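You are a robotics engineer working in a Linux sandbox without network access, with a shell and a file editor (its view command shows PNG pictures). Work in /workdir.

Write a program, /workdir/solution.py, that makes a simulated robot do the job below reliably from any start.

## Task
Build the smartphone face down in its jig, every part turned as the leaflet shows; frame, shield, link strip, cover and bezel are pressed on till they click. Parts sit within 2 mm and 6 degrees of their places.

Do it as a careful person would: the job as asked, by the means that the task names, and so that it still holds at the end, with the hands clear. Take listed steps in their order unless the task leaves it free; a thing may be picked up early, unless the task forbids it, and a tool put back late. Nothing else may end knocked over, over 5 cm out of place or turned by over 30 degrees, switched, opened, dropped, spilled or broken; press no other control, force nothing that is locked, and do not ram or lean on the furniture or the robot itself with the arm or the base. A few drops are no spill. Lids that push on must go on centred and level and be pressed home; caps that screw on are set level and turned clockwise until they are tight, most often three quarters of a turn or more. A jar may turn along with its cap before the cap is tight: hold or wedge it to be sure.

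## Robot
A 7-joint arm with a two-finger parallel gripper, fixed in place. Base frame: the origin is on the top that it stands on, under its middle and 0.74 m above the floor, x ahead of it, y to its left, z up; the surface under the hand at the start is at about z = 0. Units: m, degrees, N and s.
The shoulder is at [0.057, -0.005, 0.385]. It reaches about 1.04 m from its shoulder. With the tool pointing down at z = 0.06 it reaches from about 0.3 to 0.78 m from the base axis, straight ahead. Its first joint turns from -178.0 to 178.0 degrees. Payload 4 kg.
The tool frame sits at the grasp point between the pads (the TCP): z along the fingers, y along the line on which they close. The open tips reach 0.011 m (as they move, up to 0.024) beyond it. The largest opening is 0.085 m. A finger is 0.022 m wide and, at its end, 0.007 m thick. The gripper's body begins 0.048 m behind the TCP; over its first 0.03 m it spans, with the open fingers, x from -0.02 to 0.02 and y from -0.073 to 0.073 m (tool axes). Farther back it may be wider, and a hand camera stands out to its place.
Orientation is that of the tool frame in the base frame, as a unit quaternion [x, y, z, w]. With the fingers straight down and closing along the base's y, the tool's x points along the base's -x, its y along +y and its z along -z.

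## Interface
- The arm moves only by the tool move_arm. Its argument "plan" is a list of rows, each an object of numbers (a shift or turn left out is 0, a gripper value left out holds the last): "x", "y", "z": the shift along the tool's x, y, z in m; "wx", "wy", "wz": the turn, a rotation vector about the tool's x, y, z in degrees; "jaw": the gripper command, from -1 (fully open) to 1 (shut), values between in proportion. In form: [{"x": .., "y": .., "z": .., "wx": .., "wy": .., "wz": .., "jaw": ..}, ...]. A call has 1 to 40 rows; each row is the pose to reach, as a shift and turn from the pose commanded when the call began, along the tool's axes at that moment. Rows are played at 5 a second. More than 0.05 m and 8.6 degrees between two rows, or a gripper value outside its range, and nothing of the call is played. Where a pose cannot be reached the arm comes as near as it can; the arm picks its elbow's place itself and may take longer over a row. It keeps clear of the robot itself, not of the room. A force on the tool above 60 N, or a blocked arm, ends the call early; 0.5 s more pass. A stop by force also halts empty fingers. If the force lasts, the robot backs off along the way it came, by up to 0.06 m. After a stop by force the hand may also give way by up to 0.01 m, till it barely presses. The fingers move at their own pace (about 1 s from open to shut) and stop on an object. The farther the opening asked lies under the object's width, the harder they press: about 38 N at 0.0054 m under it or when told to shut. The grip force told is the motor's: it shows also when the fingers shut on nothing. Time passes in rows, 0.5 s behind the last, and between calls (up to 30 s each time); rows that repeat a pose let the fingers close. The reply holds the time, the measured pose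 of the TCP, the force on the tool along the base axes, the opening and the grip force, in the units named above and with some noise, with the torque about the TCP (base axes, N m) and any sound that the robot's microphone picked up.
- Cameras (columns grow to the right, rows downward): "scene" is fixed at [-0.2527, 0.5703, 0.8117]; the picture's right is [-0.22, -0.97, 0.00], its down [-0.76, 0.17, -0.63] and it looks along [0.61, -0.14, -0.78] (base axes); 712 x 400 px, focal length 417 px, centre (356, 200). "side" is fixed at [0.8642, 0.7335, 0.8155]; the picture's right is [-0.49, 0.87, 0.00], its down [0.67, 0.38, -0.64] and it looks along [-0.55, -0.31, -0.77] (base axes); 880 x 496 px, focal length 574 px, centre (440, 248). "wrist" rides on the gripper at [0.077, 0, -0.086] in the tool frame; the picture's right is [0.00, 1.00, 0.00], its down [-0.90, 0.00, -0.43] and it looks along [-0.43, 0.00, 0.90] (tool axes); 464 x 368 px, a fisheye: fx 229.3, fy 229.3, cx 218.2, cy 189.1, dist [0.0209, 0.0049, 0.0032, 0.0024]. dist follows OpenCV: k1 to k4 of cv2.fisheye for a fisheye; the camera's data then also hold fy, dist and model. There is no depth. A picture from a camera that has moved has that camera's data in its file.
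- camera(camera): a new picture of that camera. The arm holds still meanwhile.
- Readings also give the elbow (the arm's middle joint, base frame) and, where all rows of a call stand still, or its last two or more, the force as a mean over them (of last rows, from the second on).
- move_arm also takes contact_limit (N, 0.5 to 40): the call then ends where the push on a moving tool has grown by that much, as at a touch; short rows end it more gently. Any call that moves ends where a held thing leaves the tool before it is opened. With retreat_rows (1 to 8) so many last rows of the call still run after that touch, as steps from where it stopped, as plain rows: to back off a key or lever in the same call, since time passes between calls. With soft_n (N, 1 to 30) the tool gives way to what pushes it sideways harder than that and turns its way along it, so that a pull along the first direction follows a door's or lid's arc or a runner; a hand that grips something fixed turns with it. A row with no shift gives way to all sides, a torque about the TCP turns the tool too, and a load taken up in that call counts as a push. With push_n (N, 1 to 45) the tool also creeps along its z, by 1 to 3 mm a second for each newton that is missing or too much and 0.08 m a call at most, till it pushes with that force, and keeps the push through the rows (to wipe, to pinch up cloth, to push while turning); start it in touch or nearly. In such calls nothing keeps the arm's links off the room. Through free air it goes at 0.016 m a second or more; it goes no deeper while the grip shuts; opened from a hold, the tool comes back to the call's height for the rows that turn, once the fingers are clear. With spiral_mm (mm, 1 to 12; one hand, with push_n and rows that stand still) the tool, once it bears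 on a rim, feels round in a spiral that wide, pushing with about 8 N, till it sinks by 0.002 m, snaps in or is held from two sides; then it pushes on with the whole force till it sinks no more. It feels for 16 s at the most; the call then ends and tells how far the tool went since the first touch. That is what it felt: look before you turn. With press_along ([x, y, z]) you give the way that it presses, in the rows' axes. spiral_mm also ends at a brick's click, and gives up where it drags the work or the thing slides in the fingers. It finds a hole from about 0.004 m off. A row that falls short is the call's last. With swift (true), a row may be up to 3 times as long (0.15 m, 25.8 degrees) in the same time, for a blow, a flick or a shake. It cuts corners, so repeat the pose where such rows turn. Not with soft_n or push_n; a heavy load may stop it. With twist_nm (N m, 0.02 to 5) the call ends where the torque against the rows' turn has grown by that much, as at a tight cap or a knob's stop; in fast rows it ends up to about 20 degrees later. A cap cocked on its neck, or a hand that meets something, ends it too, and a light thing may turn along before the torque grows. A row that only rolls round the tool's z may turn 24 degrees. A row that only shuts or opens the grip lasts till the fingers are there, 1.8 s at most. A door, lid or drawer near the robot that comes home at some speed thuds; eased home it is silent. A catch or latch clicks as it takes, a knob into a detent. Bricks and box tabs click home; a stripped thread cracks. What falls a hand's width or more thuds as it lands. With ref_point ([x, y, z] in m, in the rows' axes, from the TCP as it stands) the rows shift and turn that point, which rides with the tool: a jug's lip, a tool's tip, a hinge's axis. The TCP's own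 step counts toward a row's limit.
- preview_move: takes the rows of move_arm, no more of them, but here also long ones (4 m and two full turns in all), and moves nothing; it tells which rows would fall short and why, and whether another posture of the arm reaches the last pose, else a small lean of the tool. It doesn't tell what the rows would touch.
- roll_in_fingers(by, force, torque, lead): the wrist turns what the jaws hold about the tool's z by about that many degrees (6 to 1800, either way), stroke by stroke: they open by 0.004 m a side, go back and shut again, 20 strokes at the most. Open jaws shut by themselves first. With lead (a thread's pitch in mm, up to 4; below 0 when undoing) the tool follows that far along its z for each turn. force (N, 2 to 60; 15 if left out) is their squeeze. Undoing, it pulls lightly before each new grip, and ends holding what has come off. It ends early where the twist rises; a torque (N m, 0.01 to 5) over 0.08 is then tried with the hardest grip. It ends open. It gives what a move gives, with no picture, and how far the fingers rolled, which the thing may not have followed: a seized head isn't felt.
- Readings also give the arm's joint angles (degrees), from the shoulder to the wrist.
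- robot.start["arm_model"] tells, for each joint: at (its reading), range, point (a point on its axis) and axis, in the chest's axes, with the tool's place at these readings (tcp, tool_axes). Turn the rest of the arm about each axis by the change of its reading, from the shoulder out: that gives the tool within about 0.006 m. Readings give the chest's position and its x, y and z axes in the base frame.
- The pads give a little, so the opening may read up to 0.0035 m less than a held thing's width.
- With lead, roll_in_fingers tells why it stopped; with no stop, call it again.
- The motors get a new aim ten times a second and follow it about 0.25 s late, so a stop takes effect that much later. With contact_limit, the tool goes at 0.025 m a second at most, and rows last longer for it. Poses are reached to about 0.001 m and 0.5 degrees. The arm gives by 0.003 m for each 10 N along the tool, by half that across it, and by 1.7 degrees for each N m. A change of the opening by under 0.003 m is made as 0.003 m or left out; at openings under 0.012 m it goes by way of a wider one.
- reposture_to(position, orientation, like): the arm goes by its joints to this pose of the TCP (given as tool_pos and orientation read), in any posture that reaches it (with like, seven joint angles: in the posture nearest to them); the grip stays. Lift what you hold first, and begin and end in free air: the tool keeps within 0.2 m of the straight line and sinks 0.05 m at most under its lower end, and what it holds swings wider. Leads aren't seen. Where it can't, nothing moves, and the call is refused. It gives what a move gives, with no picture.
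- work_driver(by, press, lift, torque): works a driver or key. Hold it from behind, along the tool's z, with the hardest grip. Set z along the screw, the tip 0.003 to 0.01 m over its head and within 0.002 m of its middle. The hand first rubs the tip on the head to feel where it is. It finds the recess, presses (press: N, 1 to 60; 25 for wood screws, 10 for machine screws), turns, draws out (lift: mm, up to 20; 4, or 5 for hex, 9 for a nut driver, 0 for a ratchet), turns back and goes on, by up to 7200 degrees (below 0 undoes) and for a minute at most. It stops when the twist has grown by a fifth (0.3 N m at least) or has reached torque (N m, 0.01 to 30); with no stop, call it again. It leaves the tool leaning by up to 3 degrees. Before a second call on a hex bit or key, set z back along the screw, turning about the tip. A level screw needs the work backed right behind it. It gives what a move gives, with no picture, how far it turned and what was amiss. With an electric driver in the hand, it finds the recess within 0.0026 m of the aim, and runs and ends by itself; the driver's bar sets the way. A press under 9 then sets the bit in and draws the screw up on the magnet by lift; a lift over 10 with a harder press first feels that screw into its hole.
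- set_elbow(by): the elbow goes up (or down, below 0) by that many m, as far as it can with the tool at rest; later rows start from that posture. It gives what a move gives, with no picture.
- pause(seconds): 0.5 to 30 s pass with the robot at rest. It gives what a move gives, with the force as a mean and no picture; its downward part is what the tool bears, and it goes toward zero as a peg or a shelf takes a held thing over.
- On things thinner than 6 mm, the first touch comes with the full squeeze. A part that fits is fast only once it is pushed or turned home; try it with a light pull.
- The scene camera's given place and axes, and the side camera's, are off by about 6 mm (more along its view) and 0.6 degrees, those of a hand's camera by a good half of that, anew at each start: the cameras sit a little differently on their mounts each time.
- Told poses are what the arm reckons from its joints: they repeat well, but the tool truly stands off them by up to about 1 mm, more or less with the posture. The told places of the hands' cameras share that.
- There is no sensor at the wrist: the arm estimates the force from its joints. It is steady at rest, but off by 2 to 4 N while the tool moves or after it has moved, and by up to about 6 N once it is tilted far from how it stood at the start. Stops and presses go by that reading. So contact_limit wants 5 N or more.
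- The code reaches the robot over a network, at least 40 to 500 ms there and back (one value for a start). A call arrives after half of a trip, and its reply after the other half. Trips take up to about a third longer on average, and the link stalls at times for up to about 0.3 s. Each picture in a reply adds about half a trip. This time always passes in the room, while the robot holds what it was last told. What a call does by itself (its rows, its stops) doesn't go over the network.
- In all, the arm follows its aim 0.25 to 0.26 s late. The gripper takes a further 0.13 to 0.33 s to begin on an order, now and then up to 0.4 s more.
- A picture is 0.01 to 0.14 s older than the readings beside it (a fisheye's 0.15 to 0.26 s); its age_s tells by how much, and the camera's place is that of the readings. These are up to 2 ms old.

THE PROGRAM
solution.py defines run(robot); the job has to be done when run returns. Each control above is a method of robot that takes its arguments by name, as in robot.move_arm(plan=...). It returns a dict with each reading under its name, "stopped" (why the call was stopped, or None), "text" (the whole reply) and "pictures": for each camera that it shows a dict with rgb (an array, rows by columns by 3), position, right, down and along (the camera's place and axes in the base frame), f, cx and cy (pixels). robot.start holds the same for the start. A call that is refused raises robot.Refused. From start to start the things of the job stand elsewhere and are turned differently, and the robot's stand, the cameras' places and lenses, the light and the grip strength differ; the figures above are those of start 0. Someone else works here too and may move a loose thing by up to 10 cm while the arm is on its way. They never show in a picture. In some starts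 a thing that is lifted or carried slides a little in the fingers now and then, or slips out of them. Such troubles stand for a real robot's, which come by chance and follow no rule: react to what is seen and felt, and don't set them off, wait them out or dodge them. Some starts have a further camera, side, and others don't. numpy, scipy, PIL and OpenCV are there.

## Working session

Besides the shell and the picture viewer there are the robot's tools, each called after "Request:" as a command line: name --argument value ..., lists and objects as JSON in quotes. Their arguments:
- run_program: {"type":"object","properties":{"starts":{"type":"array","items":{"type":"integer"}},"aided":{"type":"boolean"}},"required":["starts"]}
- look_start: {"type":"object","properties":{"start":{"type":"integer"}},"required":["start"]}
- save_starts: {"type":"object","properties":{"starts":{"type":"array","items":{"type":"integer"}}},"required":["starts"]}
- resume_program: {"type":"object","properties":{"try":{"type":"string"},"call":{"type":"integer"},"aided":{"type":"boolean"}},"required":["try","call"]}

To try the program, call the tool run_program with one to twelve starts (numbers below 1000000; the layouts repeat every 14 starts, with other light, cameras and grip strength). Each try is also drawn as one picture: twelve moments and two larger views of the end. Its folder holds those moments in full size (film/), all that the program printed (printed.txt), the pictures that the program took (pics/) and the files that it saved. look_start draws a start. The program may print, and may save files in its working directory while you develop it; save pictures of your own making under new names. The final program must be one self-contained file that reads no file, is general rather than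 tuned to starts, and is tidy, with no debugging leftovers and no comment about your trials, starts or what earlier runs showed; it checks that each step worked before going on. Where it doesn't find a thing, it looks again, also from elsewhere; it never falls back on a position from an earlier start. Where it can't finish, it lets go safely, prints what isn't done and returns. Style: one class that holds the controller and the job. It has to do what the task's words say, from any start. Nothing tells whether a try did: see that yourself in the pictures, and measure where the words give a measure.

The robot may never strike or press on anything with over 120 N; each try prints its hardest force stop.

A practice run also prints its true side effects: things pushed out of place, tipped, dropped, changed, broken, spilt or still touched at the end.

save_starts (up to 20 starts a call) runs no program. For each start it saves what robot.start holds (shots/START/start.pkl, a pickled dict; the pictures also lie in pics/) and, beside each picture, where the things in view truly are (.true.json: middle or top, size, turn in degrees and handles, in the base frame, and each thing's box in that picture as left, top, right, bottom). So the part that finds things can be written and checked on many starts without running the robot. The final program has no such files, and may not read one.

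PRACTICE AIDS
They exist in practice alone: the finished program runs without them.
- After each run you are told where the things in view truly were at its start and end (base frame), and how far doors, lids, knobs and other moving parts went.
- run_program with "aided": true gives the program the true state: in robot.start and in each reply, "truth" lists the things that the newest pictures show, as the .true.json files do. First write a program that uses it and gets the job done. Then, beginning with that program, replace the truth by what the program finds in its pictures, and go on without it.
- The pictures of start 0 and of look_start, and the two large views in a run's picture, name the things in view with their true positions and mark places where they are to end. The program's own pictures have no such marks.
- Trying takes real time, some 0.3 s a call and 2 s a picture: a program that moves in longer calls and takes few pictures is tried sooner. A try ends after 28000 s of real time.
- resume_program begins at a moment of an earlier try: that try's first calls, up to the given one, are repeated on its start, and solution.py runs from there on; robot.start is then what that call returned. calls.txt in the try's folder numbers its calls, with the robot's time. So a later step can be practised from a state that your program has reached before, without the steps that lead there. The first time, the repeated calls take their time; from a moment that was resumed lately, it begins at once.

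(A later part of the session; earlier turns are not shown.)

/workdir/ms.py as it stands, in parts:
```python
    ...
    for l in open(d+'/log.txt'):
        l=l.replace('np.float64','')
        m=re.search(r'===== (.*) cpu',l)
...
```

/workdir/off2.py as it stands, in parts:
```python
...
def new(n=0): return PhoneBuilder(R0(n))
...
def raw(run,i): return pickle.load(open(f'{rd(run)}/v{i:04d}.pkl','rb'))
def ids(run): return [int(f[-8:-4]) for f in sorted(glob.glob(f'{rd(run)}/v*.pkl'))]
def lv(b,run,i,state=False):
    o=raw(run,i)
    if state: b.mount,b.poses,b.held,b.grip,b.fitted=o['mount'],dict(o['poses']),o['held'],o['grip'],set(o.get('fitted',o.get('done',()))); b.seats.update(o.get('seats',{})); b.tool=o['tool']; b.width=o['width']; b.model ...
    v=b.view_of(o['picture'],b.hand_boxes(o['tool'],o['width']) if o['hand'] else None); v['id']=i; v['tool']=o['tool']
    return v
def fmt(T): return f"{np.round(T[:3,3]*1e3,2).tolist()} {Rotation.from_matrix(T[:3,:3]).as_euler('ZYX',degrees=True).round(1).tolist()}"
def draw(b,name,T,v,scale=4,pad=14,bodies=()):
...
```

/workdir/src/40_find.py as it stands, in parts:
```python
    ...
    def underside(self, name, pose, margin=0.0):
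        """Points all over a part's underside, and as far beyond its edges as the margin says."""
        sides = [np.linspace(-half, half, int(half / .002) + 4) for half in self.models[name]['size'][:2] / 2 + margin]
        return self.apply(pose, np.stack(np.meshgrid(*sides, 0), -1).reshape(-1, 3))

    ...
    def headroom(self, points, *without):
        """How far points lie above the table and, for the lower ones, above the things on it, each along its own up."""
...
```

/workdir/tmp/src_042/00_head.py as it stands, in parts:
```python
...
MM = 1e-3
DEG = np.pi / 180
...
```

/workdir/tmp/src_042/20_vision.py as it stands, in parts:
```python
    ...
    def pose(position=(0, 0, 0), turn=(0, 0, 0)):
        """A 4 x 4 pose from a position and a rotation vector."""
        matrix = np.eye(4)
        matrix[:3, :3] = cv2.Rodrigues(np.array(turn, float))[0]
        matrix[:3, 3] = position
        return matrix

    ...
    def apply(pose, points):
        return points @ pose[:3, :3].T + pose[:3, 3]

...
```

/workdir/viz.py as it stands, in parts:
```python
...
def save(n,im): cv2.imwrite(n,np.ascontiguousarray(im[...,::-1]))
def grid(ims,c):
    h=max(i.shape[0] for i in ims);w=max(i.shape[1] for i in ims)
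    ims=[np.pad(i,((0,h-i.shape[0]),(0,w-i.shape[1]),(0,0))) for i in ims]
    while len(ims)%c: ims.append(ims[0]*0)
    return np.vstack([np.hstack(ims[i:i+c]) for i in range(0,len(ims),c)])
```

View /workdir/tmp/a.png

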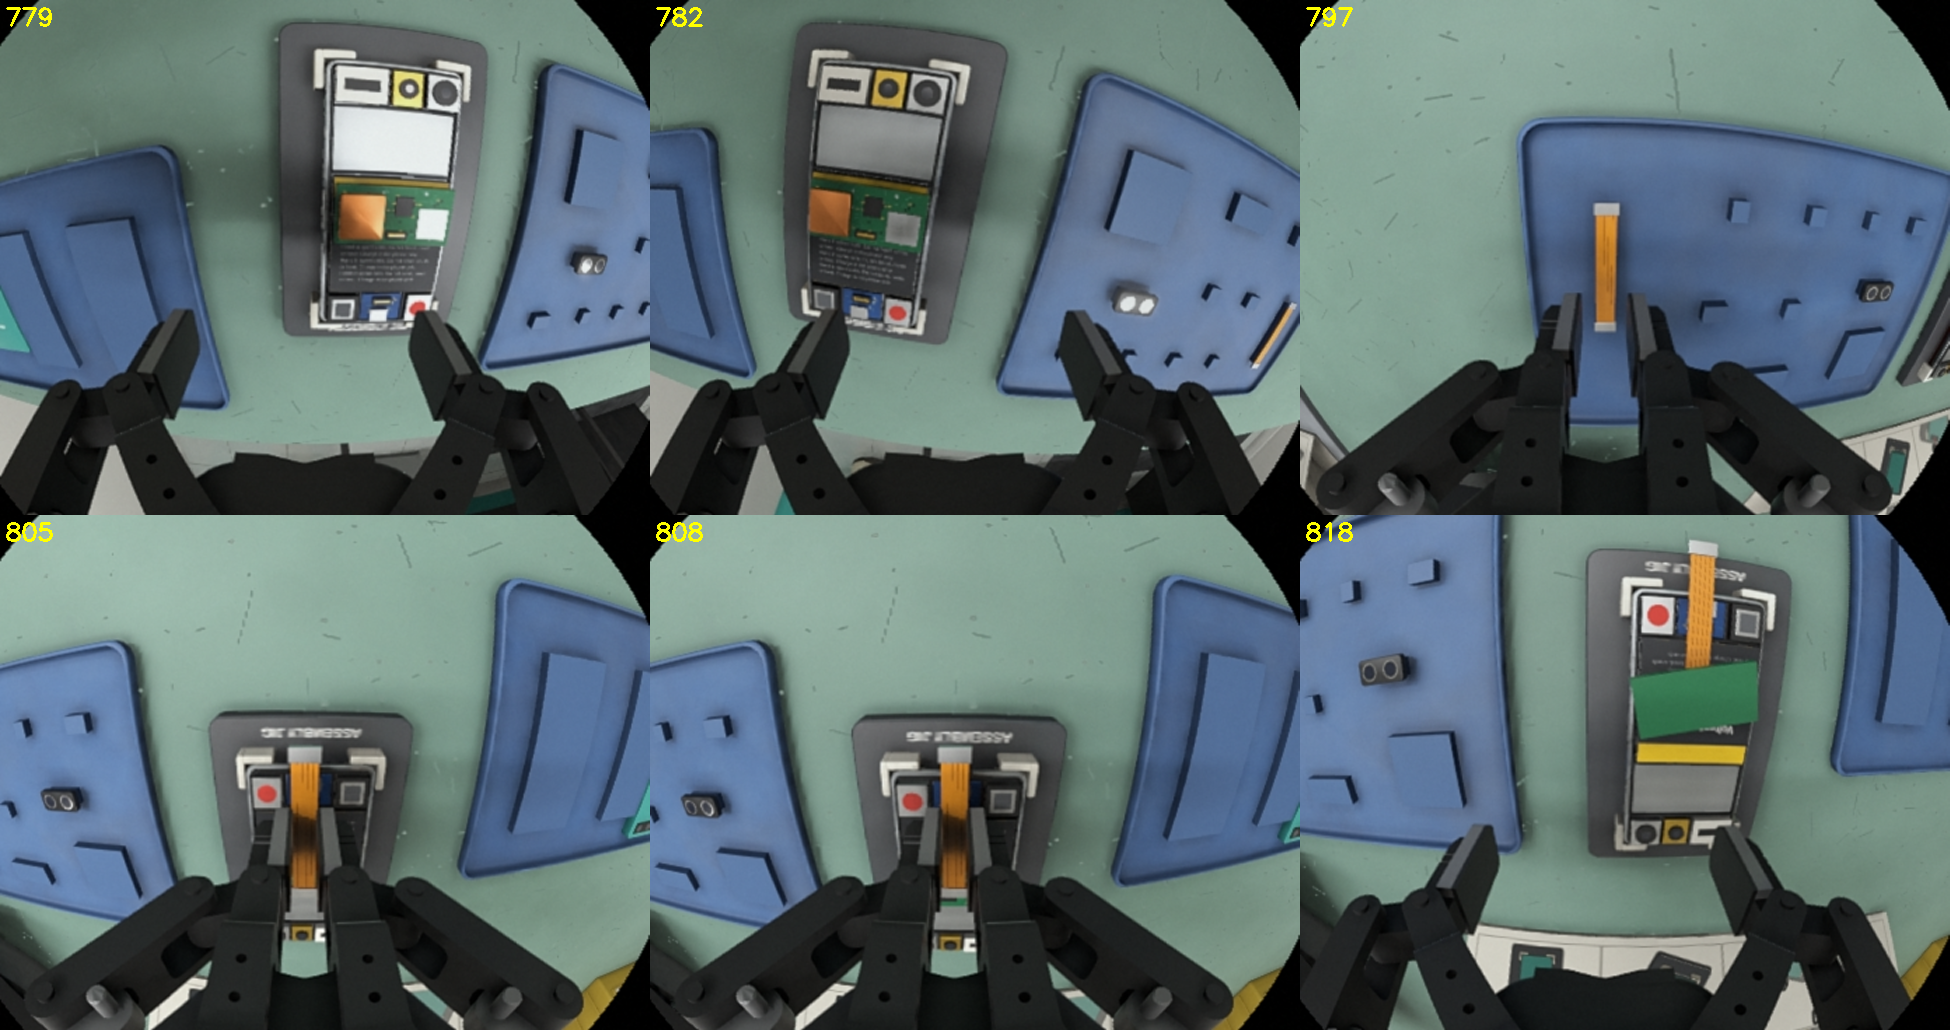

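```bash
cd /workdir && for d in runs/042_* runs/037_*; do echo -n "$(basename $d) "; sed -n '/===== link strip/,/===== main board/p' $d/log.txt | grep -E ' down \[|MISFIT|pressed strip|BOARD|TRUE|TROUBLE' | sed 's/^\[[^]]*\] //; s/np.float64//g; s/  */ /g; s/, / /g; s/MISFIT link strip/M/; s/TRUE link strip/T/; s/rise.*//' | cut -c1-62 | head -8 | tr '\n' '|' | cut -c1-400; echo; done
```

```text
042_start114 BOARD [ 2. -1. 1.] [ 1.5 -1.6 0.6]|down [0.1 0.3 0.29] [0.2 0.2 0.1] [-1.87 1.16 1.34]|BOARD [ 1.5 -0.9 1. ] [ 1.5 -1.6 0.4]|M [0.05 0.57 1.16] [0.2 2.1 0.7] |T tilt 0 yaw 135.0 [0.7 -0.3 1.3]|pressed strip 28 [-0. -0.4 2.3] [-0.6 2.7 0.7] 1|

042_start118 BOARD [-2. -1.5 0.3] [ 0.4 -0.6 1.8]|down [0.04 -0.06 0.67] [-0.1 -0.1 -0.1] [ 1.33 1.73 -0.27]|BOARD [-2. -1.4 0.3] [ 0.4 -0.6 1.4]|M [-0.27 -0.11 -0.59] [-0.2 -1.6 2.5] |T tilt 0 yaw -178.0 [0.5 0.7 2.5]|pressed strip 26 [-1. -2.1 1.2] [-1. 2.6 4.3] 1|

042_start126 BOARD [-2. -3.2 0.5] [ 1.4 -0.6 0.9]|down [-0.45 0.15 0.4] [0.1 -0.5 0.1] [0.5 0.09 2.43]|BOARD [-2.1 -4.4 0.5] [ 1.4 -0.6 0.1]|M [0.06 0.69 1.39] [0.8 0.6 -1.1] |T tilt 0 yaw -179.0 [-0.4 -0.0 1.4]|pressed strip 26 [-1.1 -0.6 5.2] [ 1.9 -0.7 40.32] 1|

042_start127 BOARD [0.7 0.3 1.1] [ 2. -1.6 0.6]|down [0.07 0.01 1.08] [0.0 -0.0 0.2] [ 0.8 -1.15 -0.95]|BOARD [ 1. -2.3 1. ] [ 2. -1.7 0.4]|M [0.27 -0.35 -6.83] [-0.3 3.1 0.7] |T tilt 0 yaw 180.0 [-0.2 0.1 -5.5]|down [-0.19 0.36 0.88] [-0.0 0.2 -0.1] [ 0.74 -0.63 -0.93]|BOARD [ 1. -2.3 1. ] [ 2. -1.7 0.4]|M [-1.64 -0.47 -2.19] [3.6 -0.8 11.9] |

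042_start128 BOARD [-0.9 0.9 0.3] [ 1.5 -0. 0.2]|down [0.47 -0.67 1.15] [-0.1 -0.1 -0.2] [ 0.49 -0.78 0.23]|BOARD [-1.1 -0.4 0.3] [ 1.5 -0.1 1.2]|M [-0.16 0.25 1.33] [-0.6 1.9 0.2] |T tilt 0 yaw 135.0 [-0.4 -0.3 2.4]|pressed strip 28 [-1.8 0.1 0.8] [-0.7 0.6 6.3] 1|

042_start129 BOARD [-2.9 -1.9 0.5] [ 0.5 -0.9 0.4]|down [0.71 -0.58 1.43] [0.0 -0.1 0.3] [ 0.87 -0.06 -0.22]|BOARD [-2.2 -2.2 0.5] [ 0.6 -0.9 0.9]|M [-0.29 0.34 1.77] [-0.9 1.3 -1.2] |T tilt 0 yaw 135.0 [1.2 0.4 1.5]|pressed strip 26 [-1.6 0.6 4.6] [-0.95 -2.33 37.14] 1|

042_start130 BOARD [ 0.3 -0.3 0.3] [1.4 0. 0.5]|down [-0.37 0.5 1.29] [-0.0 -0.0 -0.0] [0.74 1.44 0.64]|BOARD [ 0.3 -0.5 0.3] [1.4 0. 0. ]|M [0.19 -0.06 1.61] [1.1 0.6 -1.0] |T tilt 0 yaw 136.0 [0.5 0.3 1.9]|pressed strip 30 [-0.8 1.4 4.2] [-0.6 -0.46 41. ] 1|

042_start131 BOARD [-4.3 -5.2 0.8] [ 1.2 -1.4 0.5]|down [-0.46 0.35 0.98] [-0.2 -0.1 -0.2] [-1.27 -1.23 6.45]|MISFIT main board [0.34 1.11 1.03] [0.1 -0.6 6.0] |TRUE main board tilt 0 yaw 135.0 [2.1 0.4 2.5]|down [0.53 -0.15 -0.16] [-0.3 -0.1 0.4] [ 0.63 -0.32 2.02]|BOARD [ 0.9 -1.9 0.8] [ 1.2 -1.4 1.4]|M [0.12 -0.36 3.7] [-1.1 1.2 -3.1] |T tilt 0 yaw 135.0 [1.6 0.0 1.1]|

042_start133 BOARD [-3.3 -2.1 0.4] [-1.2 -0.3 0.4]|down [-0.58 0.52 0.88] [0.0 0.2 -0.2] [1.04 0.4 0.51]|BOARD [-2.9 -3.7 1.1] [-0.7 -2.5 -0.6]|M [-0.25 0.62 2.07] [-0.2 1.1 -2.0] |T tilt 0 yaw -180.0 [-0.8 -0.2 1.2]|pressed strip 26 [-1.2 -0.5 5.3] [ 0.7 -1.68 38.01] 1|

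042_start135 BOARD [0.1 1.4 0.9] [-0.5 -1.7 -0.2]|down [-0.33 0.25 1.03] [0.1 0.2 0.3] [-0.11 1.97 -0.24]|BOARD [0. 0.5 2.1] [ 9.6 -0.5 -0.1]|MISFIT main board [-0.19 1.68 0.16] [0.5 -0.8 11.1] |TRUE main board tilt 0 yaw 136.0 [0.2 0.7 2.8]|M [-1.6 -0.49 1.6] [-3.6 -2.2 -0.2] |T tilt 0 yaw 136.0 [-1.6 0.1 2.3]|down [-0.26 -0.48 1.21] [-0.1 -0.3 -0.2] [-0.5 2.22 -1.01]|

042_start136 BOARD [-2.8 -2.9 0.5] [-0.2 -1.1 0.3]|down [-0.63 0.1 1.0] [-0.3 0.0 0.1] [-0.02 -1.18 0.04]|BOARD [-2.5 -4.9 0.5] [-0.2 -1.1 -0.6]|MISFIT main board [-1.58 -2.91 -0.5] [-1.2 -2.1 -0.1] |TRUE main board tilt 0 yaw 135.0 [-1.9 -2.6 2.8]|down [0.33 -0.43 0.26] [0.2 -0.3 0.2] [-1.55 -0.09 2.98]|MISFIT main board [1.06 -0.46 -0.51] [-0.0 -2.0 -2.0] |TRUE main board tilt 0 yaw 136.0 [0.8 0.2 2.9]|

042_start137 BOARD [-3.8 -1.3 0.4] [ 0.6 -0.8 -0.4]|down [-0.22 0.2 0.05] [-0.2 0.2 0.1] [0.14 0.57 1.28]|BOARD [-4.2 -1.6 0.4] [ 0.6 -0.8 -0.3]|M [0.31 -0.01 0.93] [0.5 2.0 -0.1] |T tilt 0 yaw 135.0 [0.2 -1.1 1.8]|pressed strip 24 [-0.2 0.7 2. ] [-1.05 -0.34 39.97] 1|

037_start112 down [-0.05 0.71 0.53] [0.1 0.2 0.0] [-2.52 0.89 1.83]|M [-0.23 0.22 1.45] [-0.1 1.0 -0.7] |pressed strip 26 [-1.2 -0.9 4.6] [ 0.88 -0.6 40.17] 1|M [0.02 0.2 -0.35] [-0.2 -3.0 0.1] |

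037_start114 down [0.37 -0.31 1.28] [0.1 -0.1 -0.1] [-3.11 1.38 -0.25]|M [-0.19 0.46 1.18] [-0.0 1.2 0.4] |pressed strip 26 [-1.3 0.9 2. ] [-2.62 1.53 36.67] 1|M [0.29 6.27 -1.09] [-0.0 -5.1 0.3] |down [0.12 0.17 1.04] [-0.1 0.3 -0.1] [-0.7 1.34 1.04]|M [0.08 0.17 -0.0] [0.1 1.2 -0.4] |

037_start116 down [-0.03 0.22 0.09] [-0.0 0.1 0.3] [0.62 0.79 1.19]|M [-0.16 -0.46 1.71] [-1.4 1.3 -0.6] |pressed strip 26 [0.5 0.7 2.7] [-1.57 0.22 38.26] 1|M [0.09 0.26 -0.56] [-1.6 -2.6 0.3] |

037_start117 down [-0.9 -0.06 2.31] [0.2 0.2 0.3] [1.62 0.86 5.12]|down [-0.47 -0.45 2.31] [0.2 0.1 0.4] [ 1.04 -0.43 5.58]|down [-1.74 -0.28 2.81] [0.1 0.3 0.2] [2.3 0.23 4.61]|down [-0.75 -0.16 2.31] [0.2 0.3 0.2] [-0.32 0.57 4.71]|M [-0.2 -3.11 -3.55] [1.9 2.6 7.5] |down [-0.09 -0.57 0.68] [-0.2 -0.0 0.0] [-0.35 0.42 1.92]|M [0.14 -0.88 -3.69] [-0.2 1.9 7.4] |pressed strip 36 [-2.1 -0.1 6.4] [ 2.63 1.4 46.4

037_start118 down [0.26 -0.51 0.43] [0.1 -0.3 -0.1] [-0.49 0.47 1.63]|M [0.28 0.13 -4.86] [0.1 2.2 0.2] |pressed strip 30 [ 0.2 -8.1 10.5] [-1.1 8.31 34.16] 0|down [0.16 0.74 1.19] [0.4 0.0 0.1] [ 0.53 0.31 -0.24]|M [0.89 0.32 -4.84] [3.4 2.3 0.6] |down [-0.05 0.15 0.95] [-0.1 0.1 -0.1] [0.78 1.63 1.83]|M [-0.95 0.56 -4.89] [-0.3 0.8 0.1] |pressed strip 32 [-0.6 -4.7 9.2] [-2.51 2.67 43.07] 0|

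037_start119 down [-0.07 -0.02 0.82] [-0.3 0.3 0.2] [0.06 0.94 1.59]|M [0.86 0.57 -0.45] [0.9 2.2 1.8] |pressed strip 24 [-1. 0.1 1.8] [-1.92 -0.82 37.49] 1|M [-0.13 0.27 -0.3] [-0.8 -2.5 0.1] |

037_start120 down [-0.03 -0.41 0.26] [0.0 0.1 0.5] [ 1.09 0.42 -1.07]|M [0.05 0.35 1.04] [-1.1 1.1 0.1] |pressed strip 24 [-2.6 -0.5 1.1] [1.6 2.4 1.2] 1|M [0.01 0.22 -0.45] [-1.5 -2.9 0.3] |

037_start121 down [0.13 -0.04 1.34] [0.0 0.1 0.0] [-1.51 -0.14 3.2 ]|M [-0.23 0.21 1.65] [-0.5 1.5 -1.0] |pressed strip 22 [-1.1 0.7 4.4] [-1.43 -0.71 41.94] 1|M [0.18 0.04 0.11] [-0.2 -2.6 -0.5] |

037_start122 down [-0.15 -0.04 0.41] [-0.2 -0.0 -0.4] [ 1.21 -1.47 -1.59]|M [0.06 -0.16 0.35] [0.3 0.7 0.8] |pressed strip 24 [-1.2 -0.1 1.6] [ 0.76 -1.7 42.81] 1|M [-0.16 0.29 -0.55] [-0.4 -3.6 0.2] |

037_start123 down [0.06 0.31 1.17] [0.1 -0.2 -0.0] [0.17 1.22 0.53]|M [0.1 0.06 1.98] [0.1 1.4 -1.1] |pressed strip 24 [-1.7 0.5 4.1] [ 0.22 1.34 39.98] 1|M [0.43 0.21 -0.49] [0.2 -5.3 0.2] |

037_start124 down [-0.15 -0.07 0.44] [0.1 -0.4 0.0] [-0.82 -0.58 -0.1 ]|M [16.06 3.68 -3.0] [17.9 2.9 5.5] |down [0.14 -0.71 0.57] [0.2 -0.3 0.2] [-2.86 0.39 -0.56]|M [0.47 0.14 0.74] [-0.6 1.4 -0.0] |pressed strip 28 [-0.3 0.6 1.6] [-2.38 -2.7 40.8 ] 1|M [0.38 0.26 -1.11] [-0.6 -1.4 0.6] |

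037_start125 down [0.18 0.28 1.1] [0.0 -0.3 -0.2] [-0.83 0.67 -0.75]|M [0.4 0.15 1.35] [0.7 1.6 -0.6] |pressed strip 28 [-1.4 -0.2 5.9] [-0.61 -0.14 36.93] 1|M [0.14 0.26 -0.51] [0.4 -2.6 0.2] |
```

```bash
cd /workdir; cat ed.py; cat runs/042_start127/calls.txt | sed -n '805,820p' | cut -c1-200
```

```text
def sub(f,a,b):
    f='src/'+f; s=open(f).read(); assert s.count(a)==1,(f,a,s.count(a)); open(f,'w').write(s.replace(a,b))
def between(f,a,b,new):
    f='src/'+f; s=open(f).read(); i=s.index(a); j=s.index(b,i) if b else len(s); open(f,'w').write(s[:i]+new+s[j:])
805 1032.4 s camera
806 1033.9 s move_arm
807 1035.0 s pause
808 1035.1 s camera
809 1036.4 s move_arm
810 1037.7 s move_arm
811 1039.7 s move_arm
812 1040.9 s move_arm
813 1042.1 s move_arm
814 1042.8 s move_arm
815 1044.8 s move_arm
816 1046.4 s reposture_to
817 1047.5 s pause
818 1047.5 s camera
819 1048.9 s reposture_to
820 1049.9 s pause
```

```bash
cd /workdir && cat > t21.py <<'E'
from off2 import *
run=(42,131)
b=new(); v=lv(b,run,930,True)
c=b.pose((.84552,-.26953,.00388),(0,0,156.2*DEG)); b.poses['cover']=c
t=b.poses['large tray']
u=b.underside('cover',c,-MM); h=b.headroom(u,'cover')
print(fmt(np.linalg.inv(t)@c),h.min(),(h<-MM).sum(),len(h)); print(b.apply(np.linalg.inv(t),u[h<-MM])[:5])
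ims=[]
for i in (910,916,919):
    v=lv(b,run,i); ims.append(draw(b,'large tray',t,v,1.5,60))
for i in ids(run):
    if i<130: o=raw(run,i); 'large tray' in o['poses'] and print(i,fmt(o['poses']['large tray']))
save('tmp/a.png',grid(ims,3))
E
python3 t21.py; sed -n 1,400p src/20_vision.py
```

```text
[-71.32, -28.27, 3.52] [0.3, 0.0, -0.0] -0.0074783549217890335 18 630
[[-0.09994659 -0.09044332  0.00352322]
 [-0.09653489 -0.09042272  0.00352312]
 [-0.09312319 -0.09040212  0.00352303]
 [-0.08971149 -0.09038153  0.00352294]
 [-0.08629978 -0.09036093  0.00352285]]
56 [771.63, -265.75, 0.36] [156.1, -0.0, 0.0]
59 [771.63, -265.75, 0.36] [156.1, -0.0, 0.0]
71 [769.77, -263.44, 0.36] [154.7, -0.0, 0.0]
74 [769.77, -263.44, 0.36] [154.7, -0.0, 0.0]
88 [769.91, -263.97, 0.36] [156.2, -0.0, 0.0]
91 [769.91, -263.97, 0.36] [156.2, -0.0, 0.0]
96 [770.62, -263.97, 0.36] [156.1, -0.0, 0.0]
106 [770.62, -263.97, 0.36] [156.1, -0.0, 0.0]
109 [770.62, -263.97, 0.36] [156.1, -0.0, 0.0]
119 [770.62, -263.97, 0.36] [156.1, -0.0, 0.0]
122 [770.62, -263.97, 0.36] [156.1, -0.0, 0.0]
128 [770.62, -263.97, 0.36] [156.1, -0.0, 0.0]
    # ------------------------------------------------------------------ geometry

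    @staticmethod
    def pose(position=(0, 0, 0), turn=(0, 0, 0)):
        """A 4 x 4 pose from a position and a rotation vector."""
        matrix = np.eye(4)
        matrix[:3, :3] = cv2.Rodrigues(np.array(turn, float))[0]
        matrix[:3, 3] = position
        return matrix

    @staticmethod
    def apply(pose, points):
        return points @ pose[:3, :3].T + pose[:3, 3]

    @staticmethod
    def turn_of(pose):
        return Rotation.from_matrix(pose[:3, :3]).as_rotvec()

    @staticmethod
    def yaw_of(pose):
        return np.arctan2(pose[1, 0] - pose[0, 1], pose[0, 0] + pose[1, 1])

    @staticmethod
    def tilt_of(pose):
        return np.arccos(min(1, abs(pose[2, 2])))

    def level(self, pose):
        return self.pose(pose[:3, 3], (0, 0, self.yaw_of(pose)))

    def shifted(self, pose, shift):
        return self.pose(shift) @ pose

    def gap(self, first, second):
        """The shift and the turn that lead from the first pose to the second, along the axes of the first."""
        between = np.linalg.inv(first) @ second
        return between[:3, 3], self.turn_of(between)

    # ------------------------------------------------------------------ models

    def build_attitudes(self, name):
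        """A model of a thing for each way in which it can lie, upright first. Its 'frame' is the thing's own axes."""
        upright = dict(self.build_model(MODELS[name]), frame=np.eye(4), flank=FLANKS.get(name, MODELS[name][0][5]) * MM)
        attitudes = [upright]
        solids = [plate for plate in MODELS[name] if plate[5] > plate[4]]
        for turn in TUMBLES if upright['size'].max() < SMALL else ():
            frame = self.pose(turn=np.radians(turn)).round()
            middles = self.apply(frame, upright['middles'])
            halves = abs(self.apply(frame, np.array([(plate[2], plate[3] or plate[2], plate[5] - plate[4]) for plate in solids]))) * MM / 2
            frame[:3, 3] = -np.append(middles[0, :2], (middles - halves)[:, 2].min())
            plates = [(x, y, 2 * a, 2 * b, z - c, z + c, plate[6])
                      for (x, y, z), (a, b, c), plate in zip((middles + frame[:3, 3]) / MM, halves / MM, solids)]
            attitudes.append(dict(self.build_model(plates), frame=frame, flank=plates[0][5] * MM))
        return attitudes

    def build_model(self, plates):
        """Turns a stack of plates into boxes, and into sample points on the edges that show from above."""
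        shape = np.array([plate[:6] for plate in plates], float) * MM
        disc = shape[:, 3] == 0
        shape[disc, 3] = shape[disc, 2]
        half = shape[:, 2:4] / 2
        solid = shape[:, 5] > shape[:, 4]
        model = dict(shape=shape, disc=disc, colours=[plate[6] for plate in plates],
                     size=np.append(2 * (abs(shape[:, :2]) + half).max(0), shape[:, 5].max()),
                     middles=np.c_[shape[:, :2], shape[:, 4:6].mean(1)][solid],
                     halves=np.c_[half * np.where(disc, .8, 1)[:, None], (shape[:, 5] - shape[:, 4]) / 2][solid])
        spacing = np.clip(model['size'][:2].mean() / 40, .7 * MM, 4 * MM)
        points, normals, owners = [], [], []
        for index, middle in enumerate(shape[:, :2]):
            if disc[index]:
                angles = np.linspace(0, 2 * np.pi, int(2 * np.pi * half[index, 0] / spacing) + 4, endpoint=False)
                outward = np.c_[np.cos(angles), np.sin(angles)]
                rim = outward * half[index]
            else:
                rim, outward = [], []
                for normal in np.array([(1, 0), (-1, 0), (0, 1), (0, -1)]):
                    side = abs(normal[::-1]) * half[index]
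                    run = .88 * side.sum() - .5 * MM
                    for share in np.linspace(-1, 1, int(2 * run / spacing) + 1) if run > spacing / 2 else ():
                        rim.append(normal * half[index] + abs(normal[::-1]) * run * share)
                        outward.append(normal)
            points += list(middle + np.array(rim))
            normals += list(outward)
            owners += [index] * len(rim)
        points, normals, owners = np.array(points), np.array(normals, float), np.array(owners)
        inner = self.top_plate(model, points - .25 * MM * normals)
        outer = self.top_plate(model, points + .25 * MM * normals)
        names = np.array(model['colours'] + [''])
        keep = (inner == owners) & (names[inner] != names[outer]) & ((outer < 0) | (shape[outer, 5] <= shape[inner, 5]))
        inner, outer = inner[keep], outer[keep]
        rgb = np.array([COLOURS[name][0] for name in model['colours']], float)
        step = (rgb[outer] - rgb[inner]) * (outer >= 0)[:, None]
        model.update(points=np.c_[points[keep], shape[inner, 5]], normals=np.c_[normals[keep], np.zeros(keep.sum())],
                     feet=np.where(outer < 0, shape[inner, 4], shape[outer, 5]), inner=names[inner], outline=outer < 0,
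                     step=step / np.maximum(np.linalg.norm(step, axis=1), 1)[:, None])
        return model

    @staticmethod
    def top_plate(model, points):
        """For each point of the plan view, the index of the plate that shows there, or -1."""
        order = np.argsort(model['shape'][:, 5], kind='stable')[::-1]
        x, y, width, length = model['shape'][order, :4].T
        across, along = ((points[..., :1] - x) * 2 / width) ** 2, ((points[..., 1:] - y) * 2 / length) ** 2
        inside = np.where(model['disc'][order], across + along, np.maximum(across, along)) <= 1
        return np.where(inside.any(-1), order[inside.argmax(-1)], -1)

    def boxes_of(self, name, pose):
        return pose, self.models[name]['middles'], self.models[name]['halves']

    @staticmethod
    def tip_reach(width):
        """How far the finger tips stand beyond the grasp point at an opening."""
        return np.sqrt((57.5 * MM) ** 2 - (width / 2 - 5.5 * MM) ** 2) - 33.2 * MM

    def hand_boxes(self, tool, width):
        """The fingers, their links and the gripper's body."""
        tip, inner = self.tip_reach(width), width / 2
        near, far = min(inner, .012), inner + .043
        middles = [(0, 0, -.113), (0, 0, -.063)]
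        halves = [(.038, .04, .035), (.02, .04, .015)]
        for side in (-1, 1):
            middles += [(0, side * (inner + .0035), tip - .019), (0, side * (inner + .011), tip - .036),
                        (0, side * (near + far) / 2, tip - .068)]
            halves += [(.011, .0035, .019), (.012, .011, .014), (.02, (far - near) / 2, .024)]
        return tool, np.array(middles), np.array(halves)

    def hidden(self, points, eye, bodies, margin=0.0):
        """Which of the points lie behind one of the bodies (pose, box middles, box half sizes), seen from the eye."""
        result = np.zeros(len(points), bool)
        for pose, middles, halves in bodies if len(points) else ():
            back = np.linalg.inv(pose)
            start = self.apply(back, points)
            ray = self.apply(back, eye) - start
            ray[abs(ray) < 1e-9] = 1e-9
            grown = halves + (margin, margin, 0)
            low = (middles - grown - start[:, None]) / ray[:, None]
            high = (middles + grown - start[:, None]) / ray[:, None]
            enter, leave = np.minimum(low, high).max(2), np.maximum(low, high).min(2)
            result |= (leave > np.maximum(enter, 0) + .002).any(1)
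        return result

    # ------------------------------------------------------------------ pictures

    def view_of(self, picture, hand=None):
        view = dict(picture, image=picture['rgb'] * (self.balance if hand else np.float32(1)), hand=hand, mounted=np.eye(4))
        view['mounted'][:3] = np.c_[picture['right'], picture['down'], picture['along'], picture['position']]
        return view

    def eye_of(self, view):
        return view['mounted'] @ self.mount if view['hand'] else view['mounted']

    def project(self, view, points):
        """The pixels of points in the base frame, and whether they are in the picture."""
        eye = self.eye_of(view)
        local = (points - eye[:3, 3]) @ eye[:3, :3]
        radius = np.hypot(local[..., 0], local[..., 1]) + 1e-12
        angle = np.arctan2(radius, local[..., 2])
        if view.get('model') == 'fisheye':
            scale = angle * np.polyval(np.append(view['dist'][::-1], 1), angle ** 2) / radius
        else:
            scale = 1 / np.maximum(local[..., 2], 1e-3)
        pixels = local[..., :2] * scale[..., None] * (view['f'], view.get('fy', view['f'])) + (view['cx'], view['cy'])
        rows, columns = view['image'].shape[:2]
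        inside = (pixels > 3).all(-1) & (pixels < (columns - 4, rows - 4)).all(-1) & (angle < 57 * DEG)
        return pixels, inside

    @staticmethod
    def sample(view, pixels):
        flat = pixels.reshape(len(pixels), -1, 2).astype(np.float32)
        values = cv2.remap(view['image'], flat, None, cv2.INTER_CUBIC, borderMode=cv2.BORDER_REPLICATE)
        return values.reshape(pixels.shape[:-1] + (3,))

    @staticmethod
    def hue_of(rgb):
        red, green, blue = np.moveaxis(np.asarray(rgb, np.float32), -1, 0)
        mean = (red + green + blue) / 3 + 12
        return np.stack([(red - green) / mean, ((red + green) / 2 - blue) / mean], -1) * .7

    def likeness(self, rgb, colour, lenience=1.0):
        """How well pixels match a colour, from 0 to 1. Bright metal loses its hue in a highlight."""
        typical, spread = COLOURS[colour]
        match = 1 / (1 + (((self.hue_of(rgb) - self.hue_of(typical)) / (spread * lenience)) ** 2).sum(-1) ** 2 / 2)
        light = rgb.mean(-1)
        if colour == 'dark':
            return match * np.clip((135 - light) / 55, 0, 1)
        if colour in ('lens', 'slate'):
            return match * np.clip((185 - light) / 50, 0, 1)
        if colour == 'steel':
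            return match * np.clip((light - 40) / 40, 0, 1)
        if colour in ('grey', 'white'):
            return match * np.clip((light - 60) / 55, 0, 1)
        if colour in ('gold', 'copper', 'orange', 'yellow'):
            match = match * np.clip((light - 40) / 35, 0, 1)
        if colour in ('gold', 'copper'):
            return np.maximum(match, np.clip((light - 190) / 40, 0, 1) * np.clip((rgb[..., 0] - rgb[..., 2]) / 30, 0, 1))
        return match

    # ------------------------------------------------------------------ fitting a model to pictures

    def match_edges(self, name, pose, view, reach, bodies):
        """Looks for each visible edge point of a model within reach pixels of where the pose puts it.

        Returns the points, how the edge's pixel offset grows as they move, the offsets found and their weights.
        """
        model, eye = self.models[name], self.eye_of(view)[:3, 3]
        normals = model['normals'] @ pose[:3, :3].T
        tops = self.apply(pose, model['points'])
        feet = self.apply(pose, np.c_[model['points'][:, :2], model['feet']])
        facing = ((eye - tops) * normals).sum(1) > 0
        black = np.isin(model['inner'], ('dark', 'lens', 'slate', 'tray'))
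        points = np.where((facing & black)[:, None], feet, tops)
        pixels, inside = self.project(view, points)
        slope = np.stack([self.project(view, points + axis)[0] - pixels for axis in np.eye(3) * 1e-5], -1) / 1e-5
        along = np.einsum('nij,nj->ni', slope, np.cross(pose[:3, 2], normals))
        along /= np.linalg.norm(along, axis=1)[:, None]
        across = along[:, ::-1] * (-1, 1)
        gradient = np.einsum('ni,nij->nj', across, slope)
        flank = abs((gradient * (tops - feet)).sum(1)) * (facing & ~black)
        trust = np.where(flank > 3.5, .25, np.exp(-(flank / .8) ** 2))
        seen = inside & (trust > .1) & ~self.hidden(points + normals * .1 * MM, eye, [self.boxes_of(name, pose)])
        seen[seen] = ~self.hidden(points[seen], eye, bodies, .6 * MM)
        if view['hand']:
            seen[seen] = ~self.hidden(points[seen], eye, [view['hand']], -.6 * MM if name == self.held else 2 * MM)
        if not seen.any():
            return np.zeros((0, 3)), np.zeros((0, 3)), np.zeros(0), np.zeros(0), np.zeros(0)
        offsets = np.arange(-reach - 2, reach + 2.01, .25)
        lines = pixels[seen, None] + across[seen, None] * offsets[:, None]
        profile = sum(self.sample(view, lines + along[seen, None] * side) for side in (-1, 0, 1)) / 3
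        change = profile[:, 12:-4] - profile[:, 4:-12]
        strength = np.where(model['outline'][seen, None], np.linalg.norm(change, axis=2),
                            np.einsum('nsc,nc->ns', change, model['step'][seen]))
        belongs = np.zeros(strength.shape)
        for colour in set(model['inner'][seen]):
            rows = model['inner'][seen] == colour
            within, beyond = self.likeness(profile[rows, 2:-14], colour), self.likeness(profile[rows, 14:-2], colour)
            belongs[rows] = .25 + .75 * np.clip(within * (1.4 - beyond), 0, 1)
        offsets = offsets[8:-8]
        peak = np.zeros(strength.shape, bool)
        peak[:, 1:-1] = (strength[:, 1:-1] >= strength[:, :-2]) & (strength[:, 1:-1] > strength[:, 2:])
        merit = peak * np.sqrt(np.maximum(strength, 0)) * belongs * np.exp(-.5 * (offsets / reach) ** 2)
        rows, best = np.arange(len(merit)), np.clip(merit.argmax(1), 1, len(offsets) - 2)
        before, at, after = (strength[rows, best + k] for k in (-1, 0, 1))
        found = offsets[best] + .125 * np.clip((after - before) / np.maximum(2 * at - before - after, 1e-6), -1, 1)
        clear = peak[rows, best] * np.clip((at - 6) / 22, 0, 1) * np.sqrt(belongs[rows, best])
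        return points[seen], gradient[seen], found, clear * trust[seen], trust[seen]

    def fit(self, name, pose, views, spread, reaches=(6, 4, 3, 2, 2), bodies=(), calibrate=False):
        """Moves a pose till the model's edges lie on those in the views; with calibrate, the hand camera too.

        spread tells how far it may be off: along its x, y and z in mm, then about them in degrees.
        Returns the pose and the share of the visible edges that agree with it.
        """
        prior = 1 / (np.array(spread) * np.repeat((MM, DEG), 3)) ** 2
        if calibrate:
            prior = np.r_[prior, [(5 * MM) ** -2] * 3, [(.5 * DEG) ** -2] * 3]
        centre = self.pose((0, 0, self.models[name]['points'][:, 2].mean()))
        first = now = pose @ centre
        share = 0.0
        for reach in reaches:
            terms = []
            for view in views:
                points, gradient, *rest = self.match_edges(name, now @ np.linalg.inv(centre), view, reach, bodies)
                moves = [np.c_[gradient @ frame[:3, :3], np.cross(points - frame[:3, 3], gradient) @ frame[:3, :3]]
                         for frame in (now, self.eye_of(view))]
                terms.append((np.c_[moves[0], -moves[1]][:, :len(prior)], *rest))
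            jacobian, found, weight, trust = map(np.concatenate, zip(*terms))
            if trust.sum() < 12:
                return pose, 0.0
            strayed = np.concatenate(self.gap(first, now) + self.gap(np.eye(4), self.mount))[:len(prior)]
            step = np.zeros(len(prior))
            for scale in np.array([.5, .35, .25, .25]) * reach:
                weighted = jacobian.T * (weight / (1 + ((found - jacobian @ step) / scale) ** 2))
                step = np.linalg.solve(weighted @ jacobian + np.diag(prior), weighted @ found - prior * strayed)
            now = now @ self.pose(step[:3], step[3:6])
            if calibrate:
                self.mount = self.mount @ self.pose(step[6:9], step[9:])
            share = (weight * (abs(found - jacobian @ step) < .8)).sum() / trust.sum()
        return now @ np.linalg.inv(centre), share

    def colour_score(self, name, pose, views, bodies=(), extent=.92):
        """How well the colours on a thing's top, or on a middle share of it, agree with the views, from 0 to 1."""
        model = self.models[name]
        grid = np.stack(np.meshgrid(*[np.linspace(-.5, .5, 31) * extent * side for side in model['size'][:2]]), -1).reshape(-1, 2)
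        plates = self.top_plate(model, grid)
        points = self.apply(pose, np.c_[grid, model['shape'][plates, 5] + .1 * MM])[plates >= 0]
        colours = np.array(model['colours'])[plates[plates >= 0]]
        matches, in_sight = {colour: [] for colour in set(colours)}, 0
        for view in views:
            eye = self.eye_of(view)[:3, 3]
            pixels, seen = self.project(view, points)
            seen &= ~self.hidden(points, eye, [view['hand']] if view['hand'] else [])
            in_sight += seen.sum()
            seen &= ~self.hidden(points, eye, bodies)
            rgb = self.sample(view, pixels[None])[0]
            for colour in matches:
                matches[colour] += list(self.likeness(rgb[seen & (colours == colour)], colour, 1.3 if colour == 'dark' else 1.1))
        means = [(np.mean(values), len(values)) for values in matches.values() if values]
        if not means:
            return 0.0
        means, counts = np.array(means).T
        return float(np.exp(np.average(np.log(means + .02), weights=np.sqrt(counts))) * min(1, 2 * counts.sum() / in_sight))

    def plan_view(self, view, centre, radius, height, cell):
        """The picture as seen straight from above on a level plane, and where it shows that plane."""
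        steps = np.arange(-radius, radius, cell)
        points = np.stack(np.broadcast_arrays(centre[0] + steps[None], centre[1] + steps[:, None], height), -1)
        pixels, seen = self.project(view, points)
        if view['hand']:
            coarse = points[::4, ::4]
            blocked = self.hidden(coarse.reshape(-1, 3), self.eye_of(view)[:3, 3], [view['hand']], 2 * MM)
            seen &= ~np.kron(blocked.reshape(coarse.shape[:2]), np.ones((4, 4), bool))[:len(steps), :len(steps)]
        return self.sample(view, pixels), seen, points

    def candidates(self, name, view, centre, radius, height, count=3):
        """The likeliest level poses of a thing with its top near a height, by its pattern of colours: (score, pose)."""
        model = self.models[name]
        size = model['size']
        cell = max(.9 * MM, size[:2].mean() / 45)
        span = np.hypot(*size[:2]) / 2 + 4 * cell
        rgb, seen, points = self.plan_view(view, centre, radius + span, height, cell)
        colours = sorted(set(model['colours']))
        maps = {colour: np.where(seen, self.likeness(rgb, colour), .25).astype(np.float32) for colour in colours}
        reach = int(span / cell)
        grid = np.stack(np.meshgrid(*[np.arange(-reach, reach + 1) * cell] * 2), -1)
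        best = yaws = 0
        for yaw in np.arange(0, 360, 8 if size[:2].max() > .04 else 15) * DEG:
            local = grid @ self.pose(turn=(0, 0, yaw))[:2, :2]
            plates = self.top_plate(model, local)
            beyond = (abs(local) - size[:2] / 2).max(-1)
            ring = (beyond > cell) & (beyond < 4 * cell)
            total = weights = 0
            for colour in colours:
                own = np.append(np.array(model['colours']) == colour, False)[plates]
                other = (ring | (plates >= 0)) & ~own
                if own.any():
                    kernel = (own / own.sum() - .7 * other / other.sum()).astype(np.float32)
                    weight = own.sum() ** .25
                    total = total + weight * np.log(np.maximum(cv2.matchTemplate(maps[colour], kernel, cv2.TM_CCORR), 0) + .05)
                    weights += weight
            score = np.exp(total / weights)
            yaws, best = np.where(score > best, yaw, yaws), np.maximum(score, best)
        found = []
        for _ in range(count):
            row, column = np.unravel_index(best.argmax(), best.shape)
            place = points[row + reach, column + reach] - (0, 0, model['points'][:, 2].mean())
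            found.append((float(best[row, column]), self.pose(place, (0, 0, yaws[row, column]))))
            cv2.circle(best, (int(column), int(row)), int(size[:2].min() / cell * .6) + 1, 0, -1)
        return found
```

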